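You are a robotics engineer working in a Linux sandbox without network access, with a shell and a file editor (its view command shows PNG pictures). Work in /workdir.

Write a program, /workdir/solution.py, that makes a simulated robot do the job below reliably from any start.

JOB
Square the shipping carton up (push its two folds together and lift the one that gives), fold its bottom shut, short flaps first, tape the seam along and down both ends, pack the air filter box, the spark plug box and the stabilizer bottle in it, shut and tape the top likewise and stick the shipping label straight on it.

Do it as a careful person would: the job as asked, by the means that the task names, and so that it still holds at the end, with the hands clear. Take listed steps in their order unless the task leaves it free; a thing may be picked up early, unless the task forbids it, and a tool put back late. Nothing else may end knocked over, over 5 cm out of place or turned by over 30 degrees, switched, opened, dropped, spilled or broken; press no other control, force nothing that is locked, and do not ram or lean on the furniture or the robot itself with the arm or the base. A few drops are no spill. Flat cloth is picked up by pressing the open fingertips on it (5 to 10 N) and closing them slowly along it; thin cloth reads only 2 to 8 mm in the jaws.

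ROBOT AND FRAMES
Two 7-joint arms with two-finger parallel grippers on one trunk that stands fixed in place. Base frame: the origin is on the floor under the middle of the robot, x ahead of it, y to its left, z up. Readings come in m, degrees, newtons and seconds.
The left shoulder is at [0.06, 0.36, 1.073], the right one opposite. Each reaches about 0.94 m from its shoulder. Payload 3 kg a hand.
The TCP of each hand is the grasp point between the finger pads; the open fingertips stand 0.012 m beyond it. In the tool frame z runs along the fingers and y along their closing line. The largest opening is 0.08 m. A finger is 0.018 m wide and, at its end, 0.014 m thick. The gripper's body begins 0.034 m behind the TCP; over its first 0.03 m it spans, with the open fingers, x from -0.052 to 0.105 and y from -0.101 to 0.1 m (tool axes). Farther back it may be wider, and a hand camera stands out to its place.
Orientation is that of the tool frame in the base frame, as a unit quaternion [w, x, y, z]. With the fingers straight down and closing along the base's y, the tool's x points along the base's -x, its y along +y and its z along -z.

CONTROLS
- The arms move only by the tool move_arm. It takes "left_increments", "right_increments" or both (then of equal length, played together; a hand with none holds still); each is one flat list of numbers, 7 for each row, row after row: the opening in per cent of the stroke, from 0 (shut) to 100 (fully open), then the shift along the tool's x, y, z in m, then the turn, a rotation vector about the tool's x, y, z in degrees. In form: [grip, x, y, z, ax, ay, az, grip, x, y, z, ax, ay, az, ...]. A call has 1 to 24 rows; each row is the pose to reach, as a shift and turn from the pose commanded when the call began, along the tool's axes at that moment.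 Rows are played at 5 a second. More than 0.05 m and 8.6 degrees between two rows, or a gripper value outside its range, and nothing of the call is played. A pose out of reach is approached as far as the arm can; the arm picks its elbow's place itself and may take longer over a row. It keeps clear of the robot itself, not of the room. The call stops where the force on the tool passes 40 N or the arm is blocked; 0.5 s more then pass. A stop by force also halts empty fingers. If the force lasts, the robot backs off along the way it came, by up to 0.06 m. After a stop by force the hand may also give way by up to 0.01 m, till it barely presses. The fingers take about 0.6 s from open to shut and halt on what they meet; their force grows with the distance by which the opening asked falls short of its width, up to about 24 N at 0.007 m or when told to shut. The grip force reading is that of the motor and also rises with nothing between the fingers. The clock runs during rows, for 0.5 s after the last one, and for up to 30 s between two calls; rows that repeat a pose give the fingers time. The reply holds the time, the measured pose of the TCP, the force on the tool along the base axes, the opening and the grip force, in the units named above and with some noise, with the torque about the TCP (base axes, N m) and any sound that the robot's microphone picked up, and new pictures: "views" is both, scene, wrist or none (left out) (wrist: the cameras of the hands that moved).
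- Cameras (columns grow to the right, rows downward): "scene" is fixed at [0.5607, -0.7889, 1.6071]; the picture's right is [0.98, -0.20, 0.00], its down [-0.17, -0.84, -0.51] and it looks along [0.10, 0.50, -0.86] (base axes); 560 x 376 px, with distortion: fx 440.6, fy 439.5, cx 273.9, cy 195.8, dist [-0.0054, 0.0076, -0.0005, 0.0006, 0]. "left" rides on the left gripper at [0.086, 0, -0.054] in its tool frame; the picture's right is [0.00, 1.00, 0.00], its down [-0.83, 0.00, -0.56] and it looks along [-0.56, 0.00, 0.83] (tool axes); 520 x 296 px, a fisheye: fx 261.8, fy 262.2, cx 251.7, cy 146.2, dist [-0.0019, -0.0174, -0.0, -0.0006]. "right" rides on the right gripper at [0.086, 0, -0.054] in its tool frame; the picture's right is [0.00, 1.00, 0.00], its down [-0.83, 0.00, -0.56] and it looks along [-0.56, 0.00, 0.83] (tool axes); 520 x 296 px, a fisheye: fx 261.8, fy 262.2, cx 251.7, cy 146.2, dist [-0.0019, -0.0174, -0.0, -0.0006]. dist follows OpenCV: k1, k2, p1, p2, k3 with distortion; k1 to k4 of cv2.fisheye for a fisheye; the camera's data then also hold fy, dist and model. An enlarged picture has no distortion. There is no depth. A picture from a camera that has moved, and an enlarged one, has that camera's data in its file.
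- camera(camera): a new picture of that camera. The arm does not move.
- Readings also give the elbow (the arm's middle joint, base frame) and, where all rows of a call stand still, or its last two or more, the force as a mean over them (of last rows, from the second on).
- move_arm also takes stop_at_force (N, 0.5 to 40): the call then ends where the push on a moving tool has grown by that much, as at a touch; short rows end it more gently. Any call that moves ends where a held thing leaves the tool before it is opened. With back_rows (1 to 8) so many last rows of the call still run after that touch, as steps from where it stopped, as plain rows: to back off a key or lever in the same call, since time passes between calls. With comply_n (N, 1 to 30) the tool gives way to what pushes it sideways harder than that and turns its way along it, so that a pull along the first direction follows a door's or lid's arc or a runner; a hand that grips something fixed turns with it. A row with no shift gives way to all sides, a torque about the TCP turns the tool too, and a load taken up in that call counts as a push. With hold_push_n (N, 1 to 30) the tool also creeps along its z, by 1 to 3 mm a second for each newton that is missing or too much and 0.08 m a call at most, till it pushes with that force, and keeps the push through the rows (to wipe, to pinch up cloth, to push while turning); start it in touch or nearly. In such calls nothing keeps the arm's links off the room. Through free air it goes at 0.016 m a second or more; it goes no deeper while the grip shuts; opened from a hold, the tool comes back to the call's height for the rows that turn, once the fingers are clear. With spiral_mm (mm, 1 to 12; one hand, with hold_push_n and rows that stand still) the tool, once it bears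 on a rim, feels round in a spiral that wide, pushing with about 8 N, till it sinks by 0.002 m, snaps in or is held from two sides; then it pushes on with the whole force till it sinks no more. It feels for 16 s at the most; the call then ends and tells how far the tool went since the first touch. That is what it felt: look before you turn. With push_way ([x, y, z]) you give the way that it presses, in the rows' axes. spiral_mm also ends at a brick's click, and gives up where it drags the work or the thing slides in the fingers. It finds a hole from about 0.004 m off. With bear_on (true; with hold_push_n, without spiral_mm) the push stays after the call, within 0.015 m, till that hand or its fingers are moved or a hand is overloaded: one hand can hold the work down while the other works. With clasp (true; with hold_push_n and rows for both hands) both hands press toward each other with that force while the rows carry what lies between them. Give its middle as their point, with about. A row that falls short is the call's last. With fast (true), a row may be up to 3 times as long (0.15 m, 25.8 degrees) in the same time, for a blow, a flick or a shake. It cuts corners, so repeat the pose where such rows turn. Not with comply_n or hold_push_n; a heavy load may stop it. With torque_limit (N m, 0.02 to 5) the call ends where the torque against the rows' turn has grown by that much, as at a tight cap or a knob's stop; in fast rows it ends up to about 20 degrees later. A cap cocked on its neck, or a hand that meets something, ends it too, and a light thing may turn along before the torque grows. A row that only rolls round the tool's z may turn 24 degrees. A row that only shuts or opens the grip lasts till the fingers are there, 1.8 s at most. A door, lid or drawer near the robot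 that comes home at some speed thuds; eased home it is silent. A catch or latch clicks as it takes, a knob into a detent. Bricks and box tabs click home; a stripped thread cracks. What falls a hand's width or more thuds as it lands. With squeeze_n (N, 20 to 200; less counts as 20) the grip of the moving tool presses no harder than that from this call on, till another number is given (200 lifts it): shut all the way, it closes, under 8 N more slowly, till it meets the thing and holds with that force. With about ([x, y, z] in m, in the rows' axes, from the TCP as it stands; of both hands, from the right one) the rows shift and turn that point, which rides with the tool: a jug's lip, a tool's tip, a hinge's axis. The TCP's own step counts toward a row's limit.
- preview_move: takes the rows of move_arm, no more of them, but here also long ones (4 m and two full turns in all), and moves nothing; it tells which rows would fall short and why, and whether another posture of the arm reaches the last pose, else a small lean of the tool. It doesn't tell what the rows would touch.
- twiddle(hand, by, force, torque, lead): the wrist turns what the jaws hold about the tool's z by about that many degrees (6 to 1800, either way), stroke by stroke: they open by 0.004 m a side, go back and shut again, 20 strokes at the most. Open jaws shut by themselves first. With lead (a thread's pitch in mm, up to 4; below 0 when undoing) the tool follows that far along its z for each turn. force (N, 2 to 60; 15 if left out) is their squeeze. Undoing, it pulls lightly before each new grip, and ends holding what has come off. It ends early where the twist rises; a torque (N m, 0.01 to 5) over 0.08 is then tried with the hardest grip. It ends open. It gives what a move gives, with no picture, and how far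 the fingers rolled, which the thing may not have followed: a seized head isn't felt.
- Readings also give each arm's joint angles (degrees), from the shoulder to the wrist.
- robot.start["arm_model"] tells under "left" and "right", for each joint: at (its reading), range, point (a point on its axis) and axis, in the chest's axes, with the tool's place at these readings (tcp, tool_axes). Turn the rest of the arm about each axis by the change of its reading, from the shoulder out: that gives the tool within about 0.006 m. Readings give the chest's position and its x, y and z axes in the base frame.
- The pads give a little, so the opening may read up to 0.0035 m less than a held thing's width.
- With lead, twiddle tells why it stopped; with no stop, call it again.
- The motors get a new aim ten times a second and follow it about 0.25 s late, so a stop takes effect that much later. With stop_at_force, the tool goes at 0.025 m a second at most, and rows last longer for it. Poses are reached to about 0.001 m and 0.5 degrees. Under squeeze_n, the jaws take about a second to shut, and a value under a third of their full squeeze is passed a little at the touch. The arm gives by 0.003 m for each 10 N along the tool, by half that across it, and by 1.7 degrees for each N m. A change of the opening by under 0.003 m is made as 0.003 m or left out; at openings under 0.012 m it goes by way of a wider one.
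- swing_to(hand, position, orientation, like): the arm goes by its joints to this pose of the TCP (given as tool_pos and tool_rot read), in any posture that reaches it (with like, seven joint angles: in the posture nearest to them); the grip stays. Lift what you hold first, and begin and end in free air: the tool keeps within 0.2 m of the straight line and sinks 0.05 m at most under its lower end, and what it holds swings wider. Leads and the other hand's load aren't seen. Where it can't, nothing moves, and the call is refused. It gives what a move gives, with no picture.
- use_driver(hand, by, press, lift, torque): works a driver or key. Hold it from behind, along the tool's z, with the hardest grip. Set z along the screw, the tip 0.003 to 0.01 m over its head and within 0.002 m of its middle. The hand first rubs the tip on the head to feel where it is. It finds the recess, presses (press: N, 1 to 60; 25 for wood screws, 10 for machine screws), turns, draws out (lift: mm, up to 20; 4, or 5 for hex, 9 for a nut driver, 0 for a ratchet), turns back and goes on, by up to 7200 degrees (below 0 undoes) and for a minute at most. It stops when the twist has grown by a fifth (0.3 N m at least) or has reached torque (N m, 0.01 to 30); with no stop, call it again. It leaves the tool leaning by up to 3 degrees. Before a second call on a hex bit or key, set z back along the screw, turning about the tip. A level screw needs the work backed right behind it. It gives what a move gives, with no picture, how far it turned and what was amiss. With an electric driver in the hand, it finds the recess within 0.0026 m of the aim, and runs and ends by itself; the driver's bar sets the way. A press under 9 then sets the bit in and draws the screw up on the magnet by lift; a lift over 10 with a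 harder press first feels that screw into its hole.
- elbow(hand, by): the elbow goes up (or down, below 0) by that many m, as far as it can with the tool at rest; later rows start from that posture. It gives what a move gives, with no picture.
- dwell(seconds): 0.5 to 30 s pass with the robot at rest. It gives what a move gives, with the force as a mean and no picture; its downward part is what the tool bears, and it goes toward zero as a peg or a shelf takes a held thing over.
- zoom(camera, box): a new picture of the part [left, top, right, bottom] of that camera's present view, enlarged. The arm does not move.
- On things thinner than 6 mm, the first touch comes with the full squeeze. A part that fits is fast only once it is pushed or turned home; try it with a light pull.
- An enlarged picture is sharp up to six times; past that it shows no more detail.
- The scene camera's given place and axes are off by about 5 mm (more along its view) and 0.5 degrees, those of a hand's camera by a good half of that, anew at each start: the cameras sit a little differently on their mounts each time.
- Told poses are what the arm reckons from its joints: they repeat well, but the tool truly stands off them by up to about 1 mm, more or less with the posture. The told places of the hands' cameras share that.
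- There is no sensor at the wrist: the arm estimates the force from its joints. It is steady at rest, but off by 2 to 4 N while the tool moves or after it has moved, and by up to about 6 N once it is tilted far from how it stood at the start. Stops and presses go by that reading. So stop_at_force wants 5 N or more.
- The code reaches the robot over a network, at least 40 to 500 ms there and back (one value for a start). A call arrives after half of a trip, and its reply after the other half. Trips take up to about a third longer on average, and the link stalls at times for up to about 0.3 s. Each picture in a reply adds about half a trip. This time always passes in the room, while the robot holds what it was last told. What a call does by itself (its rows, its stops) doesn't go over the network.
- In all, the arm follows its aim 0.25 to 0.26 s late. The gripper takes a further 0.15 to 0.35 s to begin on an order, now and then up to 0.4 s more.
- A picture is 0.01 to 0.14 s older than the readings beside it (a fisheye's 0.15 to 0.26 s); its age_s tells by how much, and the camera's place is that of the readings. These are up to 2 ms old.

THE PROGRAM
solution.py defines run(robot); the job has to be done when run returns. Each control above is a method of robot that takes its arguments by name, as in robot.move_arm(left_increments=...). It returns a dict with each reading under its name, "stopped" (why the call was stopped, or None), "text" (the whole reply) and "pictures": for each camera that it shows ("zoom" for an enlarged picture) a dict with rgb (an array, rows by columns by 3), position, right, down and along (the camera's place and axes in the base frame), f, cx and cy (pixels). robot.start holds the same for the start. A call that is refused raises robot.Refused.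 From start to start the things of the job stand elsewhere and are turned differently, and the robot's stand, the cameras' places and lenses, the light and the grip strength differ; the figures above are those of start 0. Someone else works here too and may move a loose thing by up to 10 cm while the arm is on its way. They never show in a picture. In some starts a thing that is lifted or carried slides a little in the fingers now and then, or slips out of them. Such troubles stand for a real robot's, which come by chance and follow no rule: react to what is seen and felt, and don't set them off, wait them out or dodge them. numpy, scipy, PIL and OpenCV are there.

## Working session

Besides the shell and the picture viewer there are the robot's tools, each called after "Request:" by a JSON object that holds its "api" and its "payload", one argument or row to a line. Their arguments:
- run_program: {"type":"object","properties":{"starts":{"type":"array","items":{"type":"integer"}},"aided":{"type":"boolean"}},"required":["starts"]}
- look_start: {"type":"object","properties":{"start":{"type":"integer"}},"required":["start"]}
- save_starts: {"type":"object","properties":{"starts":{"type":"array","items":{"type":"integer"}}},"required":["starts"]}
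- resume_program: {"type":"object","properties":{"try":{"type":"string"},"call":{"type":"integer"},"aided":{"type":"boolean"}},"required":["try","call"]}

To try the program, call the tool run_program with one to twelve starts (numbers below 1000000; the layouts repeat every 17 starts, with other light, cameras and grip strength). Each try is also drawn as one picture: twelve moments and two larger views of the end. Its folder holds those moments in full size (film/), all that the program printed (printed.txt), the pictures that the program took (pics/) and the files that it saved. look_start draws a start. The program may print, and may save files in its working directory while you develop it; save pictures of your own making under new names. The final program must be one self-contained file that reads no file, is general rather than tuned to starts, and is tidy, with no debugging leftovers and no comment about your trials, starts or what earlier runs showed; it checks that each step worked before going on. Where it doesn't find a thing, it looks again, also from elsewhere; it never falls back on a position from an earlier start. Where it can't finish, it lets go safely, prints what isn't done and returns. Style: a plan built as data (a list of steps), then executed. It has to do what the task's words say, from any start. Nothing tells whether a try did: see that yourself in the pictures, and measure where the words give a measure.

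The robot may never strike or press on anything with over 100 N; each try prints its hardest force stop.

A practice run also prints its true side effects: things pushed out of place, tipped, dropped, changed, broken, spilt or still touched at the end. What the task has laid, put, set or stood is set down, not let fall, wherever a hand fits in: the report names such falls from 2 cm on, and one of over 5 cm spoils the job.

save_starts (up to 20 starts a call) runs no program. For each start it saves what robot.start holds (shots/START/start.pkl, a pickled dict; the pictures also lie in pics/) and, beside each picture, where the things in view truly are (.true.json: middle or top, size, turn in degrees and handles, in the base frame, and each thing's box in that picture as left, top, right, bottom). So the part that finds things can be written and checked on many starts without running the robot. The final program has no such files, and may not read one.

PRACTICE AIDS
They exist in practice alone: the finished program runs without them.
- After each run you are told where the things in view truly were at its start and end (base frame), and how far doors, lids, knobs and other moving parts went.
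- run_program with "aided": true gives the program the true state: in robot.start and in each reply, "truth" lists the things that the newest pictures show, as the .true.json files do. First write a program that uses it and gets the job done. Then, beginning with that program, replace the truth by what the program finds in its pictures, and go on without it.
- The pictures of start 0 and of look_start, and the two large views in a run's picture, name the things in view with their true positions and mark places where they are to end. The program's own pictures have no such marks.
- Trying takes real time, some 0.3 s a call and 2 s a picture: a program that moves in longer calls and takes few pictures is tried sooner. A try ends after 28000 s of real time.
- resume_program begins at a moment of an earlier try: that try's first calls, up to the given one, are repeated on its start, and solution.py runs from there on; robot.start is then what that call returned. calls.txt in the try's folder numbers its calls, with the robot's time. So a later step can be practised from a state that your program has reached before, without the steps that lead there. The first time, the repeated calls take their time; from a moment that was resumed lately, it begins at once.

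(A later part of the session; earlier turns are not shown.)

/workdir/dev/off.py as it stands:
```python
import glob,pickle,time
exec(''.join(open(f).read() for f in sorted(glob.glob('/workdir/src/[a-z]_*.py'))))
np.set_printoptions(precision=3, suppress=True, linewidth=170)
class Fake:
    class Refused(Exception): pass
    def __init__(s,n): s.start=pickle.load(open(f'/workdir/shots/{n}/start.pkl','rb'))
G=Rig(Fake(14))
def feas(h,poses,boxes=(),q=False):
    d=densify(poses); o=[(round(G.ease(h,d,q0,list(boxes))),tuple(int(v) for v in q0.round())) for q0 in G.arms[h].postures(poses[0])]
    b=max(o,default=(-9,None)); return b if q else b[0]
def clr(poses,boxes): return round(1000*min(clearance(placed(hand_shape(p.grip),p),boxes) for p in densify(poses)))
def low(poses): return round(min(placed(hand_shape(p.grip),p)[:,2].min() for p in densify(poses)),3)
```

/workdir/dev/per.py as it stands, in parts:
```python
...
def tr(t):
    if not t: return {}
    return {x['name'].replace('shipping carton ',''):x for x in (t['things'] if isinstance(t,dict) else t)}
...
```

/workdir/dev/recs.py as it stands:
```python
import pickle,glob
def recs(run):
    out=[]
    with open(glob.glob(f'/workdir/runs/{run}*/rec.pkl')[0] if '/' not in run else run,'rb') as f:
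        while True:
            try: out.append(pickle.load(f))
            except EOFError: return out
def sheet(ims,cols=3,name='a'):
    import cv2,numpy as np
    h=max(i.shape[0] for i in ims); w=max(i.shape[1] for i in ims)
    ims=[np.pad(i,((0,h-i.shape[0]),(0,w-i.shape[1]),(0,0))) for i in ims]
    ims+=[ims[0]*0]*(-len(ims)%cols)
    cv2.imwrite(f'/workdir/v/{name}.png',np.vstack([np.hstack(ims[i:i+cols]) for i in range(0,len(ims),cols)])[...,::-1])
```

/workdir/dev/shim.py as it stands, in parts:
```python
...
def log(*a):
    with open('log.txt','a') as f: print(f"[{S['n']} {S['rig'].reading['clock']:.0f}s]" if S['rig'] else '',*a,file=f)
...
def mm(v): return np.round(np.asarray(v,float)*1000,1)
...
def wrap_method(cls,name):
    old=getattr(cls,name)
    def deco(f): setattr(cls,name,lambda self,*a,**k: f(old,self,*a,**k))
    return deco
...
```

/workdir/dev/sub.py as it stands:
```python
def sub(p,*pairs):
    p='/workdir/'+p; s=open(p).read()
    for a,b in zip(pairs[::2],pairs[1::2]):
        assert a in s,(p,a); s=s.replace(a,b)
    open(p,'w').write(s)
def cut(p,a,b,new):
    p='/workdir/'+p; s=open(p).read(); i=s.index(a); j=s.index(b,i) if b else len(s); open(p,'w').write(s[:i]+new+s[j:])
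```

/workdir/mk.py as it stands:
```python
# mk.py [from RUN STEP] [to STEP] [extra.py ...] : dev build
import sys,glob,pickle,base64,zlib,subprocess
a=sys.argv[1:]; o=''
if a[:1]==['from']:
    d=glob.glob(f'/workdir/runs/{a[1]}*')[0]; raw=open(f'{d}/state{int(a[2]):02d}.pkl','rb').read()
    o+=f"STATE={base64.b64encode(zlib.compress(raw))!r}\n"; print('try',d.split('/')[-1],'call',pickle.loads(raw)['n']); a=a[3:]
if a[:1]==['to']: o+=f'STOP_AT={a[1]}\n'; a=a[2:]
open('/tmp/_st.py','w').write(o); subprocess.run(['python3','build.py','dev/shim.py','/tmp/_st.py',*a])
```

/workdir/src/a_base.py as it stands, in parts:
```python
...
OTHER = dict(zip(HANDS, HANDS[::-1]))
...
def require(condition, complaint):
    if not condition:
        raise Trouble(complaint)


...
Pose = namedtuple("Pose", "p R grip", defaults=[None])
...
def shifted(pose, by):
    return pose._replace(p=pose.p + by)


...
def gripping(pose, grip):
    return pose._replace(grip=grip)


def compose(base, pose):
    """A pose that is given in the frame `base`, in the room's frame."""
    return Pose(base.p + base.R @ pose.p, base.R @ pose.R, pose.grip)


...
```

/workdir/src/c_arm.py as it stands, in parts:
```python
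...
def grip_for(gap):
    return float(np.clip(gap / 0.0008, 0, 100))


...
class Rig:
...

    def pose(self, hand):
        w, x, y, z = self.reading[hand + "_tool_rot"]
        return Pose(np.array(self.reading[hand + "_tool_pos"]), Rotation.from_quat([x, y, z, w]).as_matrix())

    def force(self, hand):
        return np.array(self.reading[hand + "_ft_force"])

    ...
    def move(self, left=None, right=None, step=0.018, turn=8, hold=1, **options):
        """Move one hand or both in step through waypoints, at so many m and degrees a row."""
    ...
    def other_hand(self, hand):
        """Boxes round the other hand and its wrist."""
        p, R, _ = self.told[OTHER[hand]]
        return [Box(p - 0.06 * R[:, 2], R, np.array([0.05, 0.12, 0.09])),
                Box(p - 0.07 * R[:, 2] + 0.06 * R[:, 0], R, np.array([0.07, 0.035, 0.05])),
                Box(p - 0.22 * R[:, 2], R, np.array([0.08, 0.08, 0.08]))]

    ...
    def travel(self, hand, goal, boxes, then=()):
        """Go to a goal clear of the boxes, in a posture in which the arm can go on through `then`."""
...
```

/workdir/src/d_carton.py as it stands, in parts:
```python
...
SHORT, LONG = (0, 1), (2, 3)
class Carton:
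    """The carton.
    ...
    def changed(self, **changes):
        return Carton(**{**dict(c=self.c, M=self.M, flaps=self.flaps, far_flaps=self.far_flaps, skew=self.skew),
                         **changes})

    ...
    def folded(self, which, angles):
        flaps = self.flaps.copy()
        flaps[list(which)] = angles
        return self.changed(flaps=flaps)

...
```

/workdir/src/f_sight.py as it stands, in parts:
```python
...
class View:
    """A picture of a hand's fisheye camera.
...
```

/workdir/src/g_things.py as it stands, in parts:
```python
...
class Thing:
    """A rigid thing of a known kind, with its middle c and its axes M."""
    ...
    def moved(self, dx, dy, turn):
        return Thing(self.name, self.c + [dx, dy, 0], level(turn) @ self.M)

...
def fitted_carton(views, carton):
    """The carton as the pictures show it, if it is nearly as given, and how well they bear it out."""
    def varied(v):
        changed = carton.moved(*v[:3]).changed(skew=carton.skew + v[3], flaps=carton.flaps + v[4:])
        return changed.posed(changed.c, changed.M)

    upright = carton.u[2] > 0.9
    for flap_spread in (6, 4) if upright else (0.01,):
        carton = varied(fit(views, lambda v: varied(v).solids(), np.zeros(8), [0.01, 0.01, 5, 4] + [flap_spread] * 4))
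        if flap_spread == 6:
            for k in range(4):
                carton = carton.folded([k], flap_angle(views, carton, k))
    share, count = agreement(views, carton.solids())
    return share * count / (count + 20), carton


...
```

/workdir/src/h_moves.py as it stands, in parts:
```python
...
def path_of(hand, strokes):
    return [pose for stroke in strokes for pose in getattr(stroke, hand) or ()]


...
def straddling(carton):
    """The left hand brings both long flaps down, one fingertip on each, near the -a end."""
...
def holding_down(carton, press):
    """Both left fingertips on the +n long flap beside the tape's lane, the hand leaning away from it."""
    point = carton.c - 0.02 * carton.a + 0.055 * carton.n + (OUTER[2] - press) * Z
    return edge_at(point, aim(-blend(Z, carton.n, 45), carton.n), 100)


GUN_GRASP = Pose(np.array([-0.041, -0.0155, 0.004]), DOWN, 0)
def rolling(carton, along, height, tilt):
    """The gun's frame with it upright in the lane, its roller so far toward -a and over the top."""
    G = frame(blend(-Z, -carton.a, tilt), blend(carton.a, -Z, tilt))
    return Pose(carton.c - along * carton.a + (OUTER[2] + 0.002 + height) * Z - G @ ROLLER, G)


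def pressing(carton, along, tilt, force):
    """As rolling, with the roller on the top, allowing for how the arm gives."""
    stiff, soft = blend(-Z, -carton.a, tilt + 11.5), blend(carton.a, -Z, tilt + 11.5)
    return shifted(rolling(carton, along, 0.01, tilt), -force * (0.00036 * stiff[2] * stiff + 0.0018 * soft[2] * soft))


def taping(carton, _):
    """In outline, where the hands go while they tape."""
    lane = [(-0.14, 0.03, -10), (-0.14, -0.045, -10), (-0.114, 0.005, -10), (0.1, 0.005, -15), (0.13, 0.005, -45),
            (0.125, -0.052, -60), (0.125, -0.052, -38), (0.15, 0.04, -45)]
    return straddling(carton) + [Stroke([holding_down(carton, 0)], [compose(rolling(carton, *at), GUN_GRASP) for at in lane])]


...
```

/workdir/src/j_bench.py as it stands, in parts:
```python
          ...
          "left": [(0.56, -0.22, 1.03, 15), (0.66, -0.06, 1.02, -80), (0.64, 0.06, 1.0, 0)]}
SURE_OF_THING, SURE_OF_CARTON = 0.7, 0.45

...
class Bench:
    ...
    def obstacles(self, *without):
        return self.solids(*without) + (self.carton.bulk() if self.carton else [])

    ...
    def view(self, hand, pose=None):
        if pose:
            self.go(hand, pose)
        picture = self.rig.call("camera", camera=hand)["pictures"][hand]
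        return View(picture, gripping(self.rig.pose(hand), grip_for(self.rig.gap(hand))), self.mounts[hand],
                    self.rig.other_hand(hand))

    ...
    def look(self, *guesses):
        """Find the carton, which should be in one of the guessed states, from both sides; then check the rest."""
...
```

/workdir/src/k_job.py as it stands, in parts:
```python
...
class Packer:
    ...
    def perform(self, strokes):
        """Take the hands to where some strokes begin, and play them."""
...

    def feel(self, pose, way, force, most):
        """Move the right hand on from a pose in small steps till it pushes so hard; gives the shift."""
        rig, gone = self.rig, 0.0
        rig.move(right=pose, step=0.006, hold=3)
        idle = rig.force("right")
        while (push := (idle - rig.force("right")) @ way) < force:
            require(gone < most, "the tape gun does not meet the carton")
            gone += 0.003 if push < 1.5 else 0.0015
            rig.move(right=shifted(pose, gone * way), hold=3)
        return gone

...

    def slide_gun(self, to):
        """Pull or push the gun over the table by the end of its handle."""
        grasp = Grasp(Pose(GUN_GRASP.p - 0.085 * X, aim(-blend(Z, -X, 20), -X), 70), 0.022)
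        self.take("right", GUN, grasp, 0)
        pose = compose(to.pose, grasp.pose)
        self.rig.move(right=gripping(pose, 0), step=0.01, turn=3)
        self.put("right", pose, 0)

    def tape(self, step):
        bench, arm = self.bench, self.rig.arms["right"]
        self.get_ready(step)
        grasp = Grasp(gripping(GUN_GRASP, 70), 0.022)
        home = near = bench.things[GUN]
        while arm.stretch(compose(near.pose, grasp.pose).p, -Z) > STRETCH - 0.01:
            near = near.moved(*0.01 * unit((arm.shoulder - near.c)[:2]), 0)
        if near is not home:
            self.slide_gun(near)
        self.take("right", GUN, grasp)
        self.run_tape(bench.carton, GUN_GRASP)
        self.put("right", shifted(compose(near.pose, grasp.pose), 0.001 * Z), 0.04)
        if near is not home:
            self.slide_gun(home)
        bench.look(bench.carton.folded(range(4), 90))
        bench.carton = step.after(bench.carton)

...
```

```bash
cd /workdir && cat runs/072_start14/log.txt | cut -c1-260
```

```text
[48 110s] == 3 square the carton up  cpu0
[71 178s]    look [0.66] 0.66 1 c[ 0.6408 -0.1935  0.8182] a[-0.01 -1.    0.  ] yaw-90.7 u[-1.  0.  0.] skew93 fl[-0. -0. -0.  0.] ERR[ 0.1 -1.5 -0.5] max2.0 tyaw-91.0 tilt0 bbf=0 btf=0 bw=88 fbf=0 lbf=0 ltf=0 lw=92 rbf=-0 rtf=-0 rw=92
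[71 178s] == 4 stand it bottom up  cpu2
[87 219s]    look [0.58] 0.58 1 c[ 0.641  -0.2212  0.8665] a[-0.01 -1.    0.  ] yaw-90.3 u[0. 0. 1.] skew93 fl[ 2.  0. -1. -1.] ERR[-0.3 -0.5  0.5] max1.2 tyaw-90.0 tilt90 bbf=0 bw=87 fbf=0 ftf=0 lbf=0 ltf=0 lw=93 rbf=-0 rtf=-0 rw=93
[87 219s] == 5 fold the short bottom flaps in  cpu4
[99 259s]    look [0.59] 0.59 1 c[ 0.6408 -0.2227  0.8665] a[-0.04 -1.    0.  ] yaw-92.2 u[0. 0. 1.] skew92 fl[84. 86. -2. -3.] ERR[-0.7 -1.5  0.5] max2.4 tyaw-92.0 tilt90 bbf=-2 bw=88 fbf=-2 ftf=1 lbf=86 ltf=0 lw=92 rbf=86 rtf=-0 rw=92
[99 259s] == 6 turn the carton to fold the long bottom flaps  cpu6
[112 286s]    look [0.63] 0.63 1 c[ 0.6731 -0.1998  0.8665] a[ 1.   -0.09  0.  ] yaw-5.4 u[0. 0. 1.] skew88 fl[89. 83. -4.  1.] ERR[-0.6  0.7  0.5] max1.7 tyaw-5.0 tilt90 bbf=-1 btf=1 bw=93 fbf=-2 ftf=1 lbf=86 ltf=0 lw=87 rbf=86 rw=87
[112 286s] == 7 fold the long bottom flaps over them  cpu8
[123 318s]    look [0.53] 0.53 5 c[ 0.6724 -0.2003  0.8665] a[ 0.99 -0.11  0.  ] yaw-6.1 u[0. 0. 1.] skew89 fl[92. 89. 49. 46.] ERR[-1.4 -2.   0.5] max4.4 tyaw-5.0 tilt90 bbf=46 btf=1 bw=91 fbf=46 ftf=1 lbf=88 ltf=0 lw=89 rbf=88 rw=89
[123 318s] == 8 tape the bottom seam  cpu14
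[123 318s]    take right tape gun
[125 327s]    confirm True 1.77 moved[ 0.3 -0.   0. ] tape gun c[ 0.7987 -0.5092  0.769 ] yaw2 ERR[ 1.7 -1.2  0. ] tyaw1.0 tilt0
[129 335s]    taken gap 22.1
[138 356s]    ** heard: rip
[142 365s]    ** heard: rip, rip, rip
[143 370s]    ** heard: rip, rip
[146 382s]    ** heard: rip, rip, rip
[153 397s]    ** heard: snap, rip
[154 399s]    ** heard: rip
[156 404s]    ** heard: snap
[167 428s]    look [0.53] 0.53 3 c[ 0.6712 -0.2014  0.8665] a[ 0.99 -0.11  0.  ] yaw-6.2 u[0. 0. 1.] skew90 fl[89. 37. 75. 75.] ERR[-2.3 -1.4  0.5] max4.5 tyaw-5.0 tilt90 bbf=90 btf=1 bw=91 fbf=90 ftf=2 lbf=90 ltf=-0 lw=89 rbf=90 rw=89
[167 428s] == 9 tip it on one end  cpu20
```

```bash
cd /workdir && sed -n '/^13[0-9] /p;/^14[0-9] /p;/^15[0-8] /p' runs/072_start14/trace.txt; cat > dev/rv.py <<'E'
exec(open('/workdir/dev/per.py').read())
def rviews(run):
    out=[]
    for r in recs(run):
        if r['tag']=='pic':
            p,R,g=r['told'][r['hand']]; o=Pose(*r['told'][OTHER[r['hand']]]); G.told[OTHER[r['hand']]]=o
            v=View(r['pic'],Pose(p,R,grip_for(r['gap'])),r['mount'],G.other_hand(r['hand'])); v.hand=r['hand']; v.n=r['n']; v.T=tr(r['truth']); v.r=r
            v.K=Carton(**r['carton']) if r['carton'] else None; v.things={k:Thing(k,*x) for k,x in r['things'].items()}; out.append(v)
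    return out
def rv(run,*ns):
    V={v.n:v for v in rviews(run)}; return [V[n] for n in ns]
if __name__=='__main__' and len(sys.argv)>1 and sys.argv[0].endswith('rv.py'):
    R=[r for r in recs(sys.argv[1]) if r['tag']=='pic']
    if len(sys.argv)==2: print([(r['n'],r['hand'][0]) for r in R])
    else:
        k=float(sys.argv[2]); ims=[cv2.resize(np.asarray(r['pic']['rgb'],np.uint8),None,fx=k,fy=k,interpolation=cv2.INTER_CUBIC) for r in R if str(r['n']) in sys.argv[3:]]
        sheet(ims,min(len(ims),max(1,int(1600/(520*k)))))
E
python3 dev/rv.py 072
```

```text
130 337.9 move | l [ 0.6035 -0.1929  1.0189] F[ 0  2 -2] g79.8 | r [ 0.7579 -0.5258  0.8325] F[ 1  0 -3] g22.1
131 342.7 move | l [ 0.6034 -0.194   0.9341] F[ 2  1 11] g35.2 | r [ 0.7577 -0.5258  0.8326] F[ 1  0 -4] g22.1
132 348.1 move | l [ 0.6034 -0.1938  0.9338] F[ 2  1 10] g35.2 | r [ 0.816  -0.2192  1.1381] F[ 2  0 -1] g22.1
133 348.1 came | l [ 0.6034 -0.1938  0.9338] F[ 2  1 10] g35.2 | r [ 0.816  -0.2192  1.1381] F[ 2  0 -1] g22.1
134 350.3 move | l [ 0.6034 -0.1938  0.9338] F[ 2  1 10] g35.2 | r [ 0.8155 -0.2191  1.0629] F[ 0  0 -1] g22.1
135 351.9 move | l [ 0.6034 -0.1938  0.9338] F[ 2  1 10] g35.2 | r [ 0.8068 -0.2183  1.0632] F[ 2  1 -1] g22.1
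136 353.3 move | l [ 0.6034 -0.1938  0.9338] F[ 2  1 11] g35.2 | r [ 0.804  -0.2183  1.0628] F[ 1  1 -1] g22.1
137 354.7 move | l [ 0.6034 -0.1938  0.9338] F[ 2  1 10] g35.2 | r [ 0.8007 -0.2177  1.0634] F[ 2  0 -2] g22.1
138 356.0 move | l [ 0.6034 -0.1939  0.9338] F[ 2  1 11] g35.2 | r [ 0.7981 -0.2179  1.0633] F[ 2  0 -2] g22.1
139 357.4 move | l [ 0.6031 -0.1938  0.9339] F[ 1  2 11] g35.2 | r [ 0.7959 -0.2172  1.0628] F[ 4  0 -2] g22.1
140 358.8 move | l [ 0.6027 -0.1937  0.9338] F[ 0  2 11] g35.2 | r [ 0.7949 -0.2175  1.0632] F[ 6  0 -2] g22.1
141 360.1 move | l [ 0.6026 -0.1937  0.9338] F[ 0  2 11] g35.2 | r [ 0.793  -0.2171  1.0632] F[ 7 -1 -1] g22.1
142 365.1 move | l [ 0.6029 -0.1938  0.9336] F[ 2  1 11] g35.5 | r [ 0.7564 -0.2127  1.1147] F[3 0 2] g22.1
143 369.9 move | l [ 0.6029 -0.1937  0.9336] F[ 2  1 11] g35.5 | r [ 0.6763 -0.2042  1.1149] F[3 0 7] g22.1
144 375.2 move | l [ 0.6585 -0.1412  0.954 ] F[1 2 1] g80.0 | r [ 0.6762 -0.204   1.115 ] F[1 0 7] g22.1
145 377.4 move | l [ 0.66   -0.1407  0.9333] F[ 0  2 27] g80.0 | r [ 0.6758 -0.2042  1.1149] F[2 0 6] g22.1
146 381.8 move | l [ 0.6601 -0.1408  0.9333] F[ 0  2 27] g80.0 | r [ 0.5657 -0.193   1.1144] F[ 1 -1  0] g22.1
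147 386.1 move | l [ 0.6601 -0.1408  0.9333] F[ 0  2 27] g80.0 | r [ 0.4674 -0.1819  1.0946] F[2 0 0] g22.1
148 390.1 move | l [ 0.66   -0.1408  0.9333] F[ 1  2 27] g80.0 | r [ 0.4009 -0.1757  1.0309] F[ 3 -1  0] g22.1
149 391.9 move | l [ 0.66   -0.1408  0.9333] F[ 1  2 27] g80.0 | r [ 0.399  -0.1753  1.0171] F[ 2  0 -1] g22.1
150 393.2 move | l [ 0.66   -0.1408  0.9333] F[ 1  2 27] g80.0 | r [ 0.402  -0.1751  1.0164] F[ 1  0 -1] g22.1
151 394.6 move | l [ 0.66   -0.1408  0.9333] F[ 1  2 28] g80.0 | r [ 0.4049 -0.1755  1.017 ] F[ 1  0 -2] g22.1
152 396.0 move | l [ 0.6601 -0.1407  0.9333] F[ 1  2 28] g80.0 | r [ 0.4082 -0.1759  1.0166] F[ 2  0 -1] g22.1
153 397.4 move | l [ 0.6599 -0.1407  0.9333] F[ 1  2 28] g80.0 | r [ 0.4095 -0.1756  1.0168] F[-3  1  1] g21.9
154 399.3 move | l [ 0.6599 -0.1408  0.9333] F[ 1  2 28] g80.0 | r [ 0.41   -0.176   0.9931] F[-2  1  1] g22.1
155 402.3 move | l [ 0.6599 -0.1407  0.9333] F[ 1  2 28] g80.0 | r [ 0.4384 -0.1793  1.019 ] F[-2  0  0] g22.1
156 404.3 move | l [ 0.66   -0.1408  0.9333] F[ 1  2 28] g80.0 | r [ 0.4546 -0.1807  1.0299] F[-2 -1 -1] g22.1
157 407.4 move | l [ 0.66   -0.1407  0.9333] F[ 0  1 27] g80.0 | r [ 0.4191 -0.1774  1.1264] F[ 1  0 -1] g22.1
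158 409.6 move | l [ 0.665  -0.081   1.0138] F[1 1 0] g80.0 | r [ 0.4204 -0.1767  1.1263] F[1 0 0] g22.1
[(70, 'l'), (71, 'r'), (86, 'l'), (87, 'r'), (98, 'l'), (99, 'r'), (111, 'l'), (112, 'r'), (122, 'l'), (123, 'r'), (125, 'r'), (133, 'l'), (166, 'l'), (167, 'r')]
```

```bash
cd /workdir && python3 dev/rv.py 072 1.5 123 133 166 167
```

```text
(no output)
```

View /workdir/v/a.png

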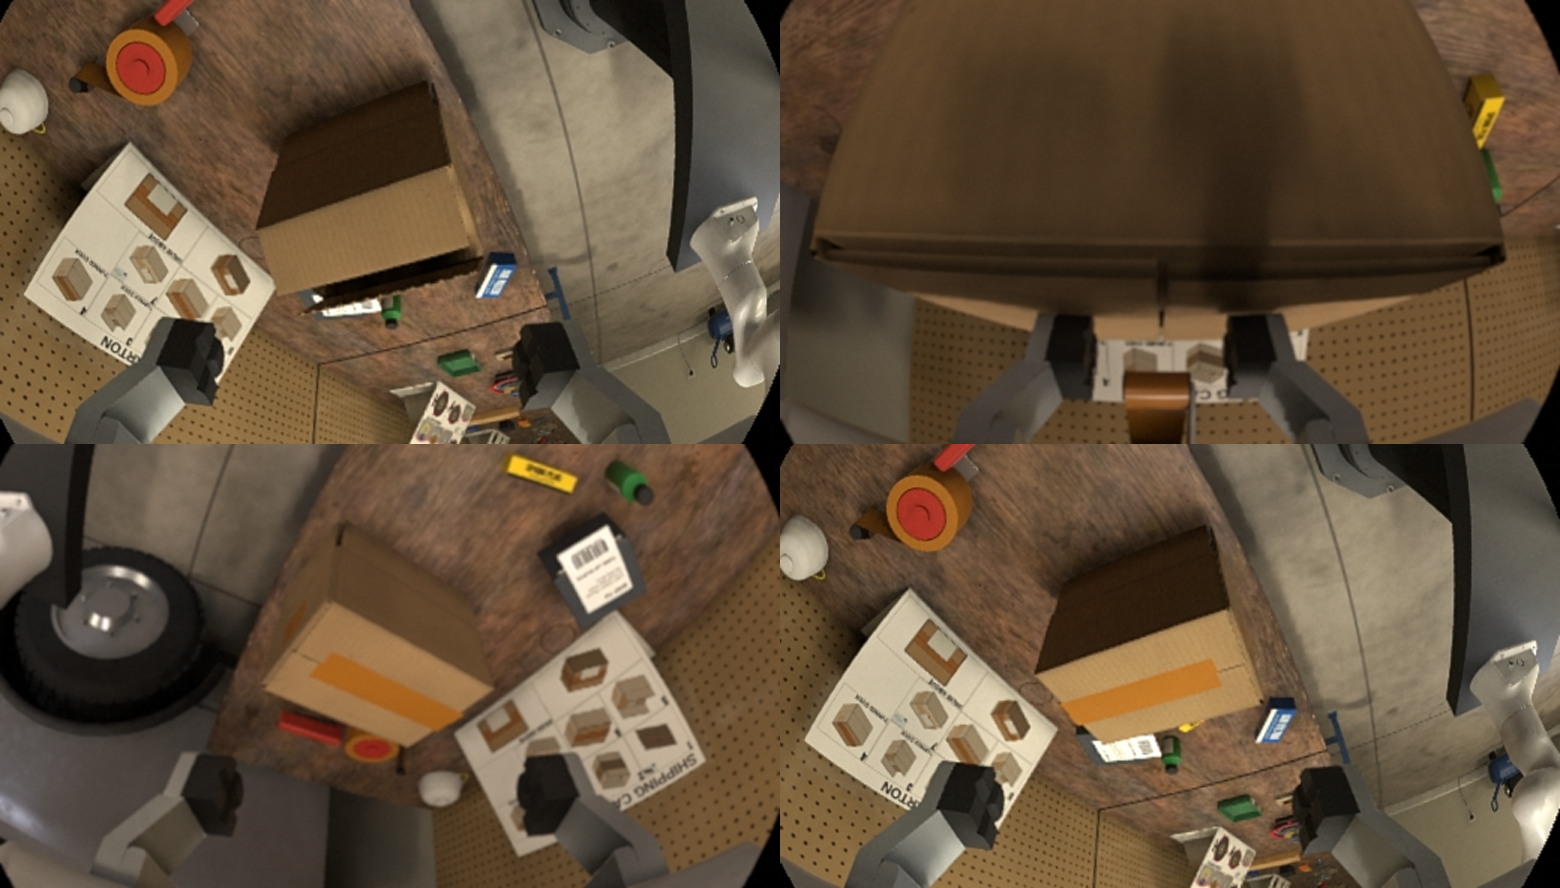

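```bash
cd /workdir && python3 - <<'E'
exec(open('dev/sub.py').read())
cut('src/k_job.py','    def feel(self','    def slide_gun','''    def feel(self, pose, way, force, most, give):
        """Move the right hand on from a pose in small steps till it pushes so hard; gives where it first touched."""
        rig, gone = self.rig, 0.0
        rig.move(right=pose, step=0.006, hold=3)
        idle = rig.force("right")
        while (push := (idle - rig.force("right")) @ way) < force:
            require(gone < most, "the tape gun does not meet the carton")
            gone += 0.003 if push < 1.5 else 0.0015
            rig.move(right=shifted(pose, gone * way), hold=3)
        return gone - push * give

    def run_tape(self, carton, grasp):
        """With the gun in the right hand: up the far wall, along the seam, down the near wall, and cut.

        True if the tape was heard to run on both walls and not to break before the cut.
        """
        rig = self.rig

        def gun(along, height, tilt):
            return compose(rolling(carton, along, height, tilt), grasp)

        self.perform(straddling(carton))
        carton = self.bench.carton = carton.folded(LONG, 90)
        rig.travel("right", gun(-0.14, 0.03, -10), self.bench.obstacles(), path_of("right", taping(carton, carton)))
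        self.bench.view("left")
        rig.move(right=gun(-0.14, -0.05, -10))
        rig.listen()
        wall = -0.131 + self.feel(gun(-0.131, -0.05, -10), -carton.a, 5, 0.025, 0)
        rig.move(right=gun(wall, -0.022, -10), step=0.004)
        sounds = [rig.listen()]
        rig.move(right=[gun(wall, 0.004, -10), gun(wall + 0.004, 0.015, -10)], step=0.004, hold=0)
        grasp = shifted(grasp, (self.feel(gun(-0.098, 0.016, -10), -Z, 8, 0.025, 0.00036) - 0.006) * X)
        rig.move(right=compose(pressing(carton, 0, -10, 11), grasp), step=0.005)
        over, straddle = holding_down(carton, -0.02), rig.told["left"]
        rig.move(left=[shifted(straddle, 0.03 * Z), gripping(shifted(straddle, 0.04 * Z + 0.07 * carton.n), 100),
                       shifted(over, 0.04 * Z + 0.06 * carton.n), over])
        rig.move(left=holding_down(carton, 0.014), step=0.005)
        rig.move(right=[compose(pressing(carton, *at), grasp) for at in ((0.06, -10, 11), (0.1, -15, 10), (0.107, -15, 8))]
                 + [gun(0.118, 0.01, -25), gun(0.129, 0.006, -45), gun(0.131, -0.014, -60)], step=0.006, turn=3)
        wall = 0.133 - self.feel(gun(0.133, -0.028, -60), carton.a, 4.5, 0.02, 0)
        sounds.append(rig.listen())
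        rig.move(right=gun(wall, -0.056, -60), step=0.004)
        sounds.append(rig.listen())
        for tilt in (-48, -42, -38, -34):
            rig.move(right=gun(wall, -0.056, tilt), step=0.004, turn=3, hold=2)
            if "snap" in rig.listen():
                break
        rig.move(right=[gun(0.15, -0.04, -45), gun(0.15, 0.05, -45)])
        rig.move(left=[over, shifted(over, 0.06 * Z + 0.06 * carton.n)])
        return all("rip" in sound and "snap" not in sound for sound in sounds)

''')
sub('src/k_job.py','''        self.run_tape(bench.carton, GUN_GRASP)
''','''        self.guesses = bench.carton.folded(range(4), 90), bench.carton
        unbroken = self.run_tape(bench.carton, GUN_GRASP)
''','''        bench.look(bench.carton.folded(range(4), 90))
''','''        bench.look(*self.guesses)
        require(unbroken and bench.carton.flaps[2:].min() > 70, "the tape does not run from wall to wall")
''')
sub('src/c_arm.py','''    def pose(self, hand):
        w,''','''    def listen(self):
        """What was heard since the last time of asking."""
        heard, self.heard = self.heard, ""
        return heard

    def pose(self, hand):
        w,''')
sub('src/h_moves.py','(-0.14, -0.045, -10)','(-0.14, -0.05, -10)','(0.125, -0.052, -60), (0.125, -0.052, -38)','(0.125, -0.056, -60), (0.125, -0.056, -38)')
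sub('src/g_things.py','''    upright = carton.u[2] > 0.9
    for flap_spread in (6, 4) if upright else (0.01,):''','''    flaps_free = carton.u[2] > 0.9 and carton.flaps.min() < 90
    for flap_spread in (6, 4) if flaps_free else (0,):''','[flap_spread] * 4','[flap_spread + 1e-9] * 4')
sub('src/g_things.py','flaps=carton.flaps + v[4:])','flaps=carton.flaps + np.round(v[4:], 6))')
sub('src/j_bench.py','0.7, 0.45','0.7, 0.42')
open('dev/shim.py','a').write('''
@wrap_method(Packer,'feel')
def _(old,self,*a):
    r=old(self,*a); log('   feel',mm(r),self.rig.force('right').round()); return r
''')
E
python3 mk.py from 072 8
```

```text
2051 lines
try 072_start14 call 123
```

```bash
cd /workdir && tail -1 runs/072_start14/calls.txt; python3 - <<'E'
exec(open('dev/sub.py').read())
sub('src/g_things.py','''        changed = carton.moved(*v[:3]).changed(skew=carton.skew + v[3], flaps=carton.flaps + np.round(v[4:], 6))''','''        changed = carton.moved(*v[:3]).changed(skew=carton.skew + v[3], flaps=carton.flaps + flaps_free * v[4:])''','[flap_spread + 1e-9] * 4','[flap_spread] * 4','if flaps_free else (0,)','if flaps_free else (4,)')
E
python3 mk.py from 072 8
```

```text
167 428.9 s camera
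2051 lines
try 072_start14 call 123
```

Request:
{"api": "resume_program", "payload": {
  "try": "072_start14",
  "call": 123,
  "aided": true
}}

```text
start 14: the program ran to its end; ended at 1570 s after 560 calls; force stops 1, the hardest at 40 N; side effects: none; picture: runs/073_start14/film.png
truly, at the start (base frame, m): shipping carton middle [0.665, -0.193, 0.742], turned -93.0 degrees; air filter box middle [0.626, 0.103, 0.756], turned 55.0 degrees; shipping carton inside top [0.62, -0.191, 0.818], turned -93.0 degrees; spark plug box middle [0.751, 0.049, 0.753], turned 20.0 degrees; stabilizer bottle middle [0.834, 0.151, 0.779], turned 73.0 degrees; shipping label middle [0.865, 0.033, 0.815], turned -108.0 degrees; shipping carton back bottom flap middle [0.568, -0.338, 0.751], turned to 0.0 degrees (shut 90.0, open 0.0); shipping carton front bottom flap middle [0.576, -0.189, 0.742], turned to 0.0 degrees (shut 90.0, open 0.0); shipping carton left bottom flap middle [0.581, -0.154, 0.748], turned to 0.0 degrees (shut 90.0, open 0.0); shipping carton back wall middle [0.657, -0.343, 0.751], turned to 178.0 degrees (shut 90.0, open 0.0); shipping carton right bottom flap middle [0.571, -0.374, 0.744], turned to -0.0 degrees (shut 90.0, open 0.0); shipping carton left wall middle [0.666, -0.158, 0.748], turned to 2.0 degrees (shut 90.0, open 0.0); shipping carton right wall middle [0.655, -0.378, 0.744], turned to 2.0 degrees (shut 90.0, open 0.0); shipping carton back top flap middle [0.746, -0.347, 0.751], turned to 0.0 degrees (shut 90.0, open 0.0); shipping carton front top flap middle [0.753, -0.198, 0.742], turned to 0.0 degrees (shut 90.0, open 0.0); shipping carton left top flap middle [0.751, -0.162, 0.748], turned to 0.0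 degrees (shut 90.0, open 0.0)
truly, at the end (base frame, m): shipping carton middle [0.63, -0.101, 0.792], turned 6.0 degrees; shipping label middle [0.635, -0.142, 0.845], turned -85.0 degrees; shipping carton front top flap middle [0.634, -0.139, 0.843], turned to 90.3 degrees (shut 90.0, open 0.0); shipping carton left top flap middle [0.566, -0.185, 0.839], turned to 90.0 degrees (shut 90.0, open 0.0); shipping carton back top flap middle [0.645, -0.215, 0.843], turned to 90.2 degrees (shut 90.0, open 0.0); shipping carton back wall middle [0.649, -0.253, 0.792], turned to 91.1 degrees (shut 90.0, open 0.0); shipping carton left wall middle [0.528, -0.19, 0.792], turned to 88.9 degrees (shut 90.0, open 0.0)
truly, parts that move: shipping carton back bottom flap turns from 90 (shut) to 0 (open) degrees: 0 at the start, -1.5 to 90.3 on the way, 90 at the end; shipping carton front bottom flap turns from 90 (shut) to 0 (open) degrees: 0 at the start, -1.8 to 90.3 on the way, 90 at the end; shipping carton left bottom flap turns from 90 (shut) to 0 (open) degrees: 0 at the start, 0 to 141.6 on the way, 89.7 at the end; shipping carton back wall turns from 90 (shut) to 0 (open) degrees: 178 at the start, 45.1 to 178 on the way, 91.1 at the end; shipping carton right bottom flap turns from 90 (shut) to 0 (open) degrees: -0 at the start, -0 to 142.4 on the way, 89.7 at the end; shipping carton left wall turns from 90 (shut) to 0 (open) degrees: 2 at the start, 2 to 134.9 on the way, 88.9 at the end; shipping carton right wall turns from 90 (shut) to 0 (open) degrees: 2 at the start, 2 to 134.9 on the way, 88.9 at the end; shipping carton back top flap turns from 90 (shut) to 0 (open) degrees: 0 at the start, -88.1 to 90.3 on the way, 90.2 at the end
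Trouble with 'pack the stabilizer bottle': the left arm stopped short (stopped in row 2 (left hand): the force on the tool passed its limit at 40 N (the readings are from after the stop); the commanded pose is now the measured one)
Trouble with 'tape the top seam': the tape does not run from wall to wall
Trouble with 'tape the top seam': the tape does not run from wall to wall
Trouble with 'tape the top seam': the tape does not run from wall to wall
Trouble with 'tape the top seam': the tape does not run from wall to wall
Trouble with 'stick the label on': the right arm finds no way to [ 0.86 -0.42  1.01]
Trouble with 'stick the label on': the right arm finds no way to [ 0.86 -0.42  1.01]
Trouble with 'stick the label on': the right arm finds no way to [ 0.86 -0.42  1.01]
Trouble with 'stick the label on': the right arm finds no way to [ 0.86 -0.42  1.01]
Trouble with 'stick the label on': the right arm finds no way to [ 0.86 -0.42  1.01]
Not done: stick the label on; take the hands away
```

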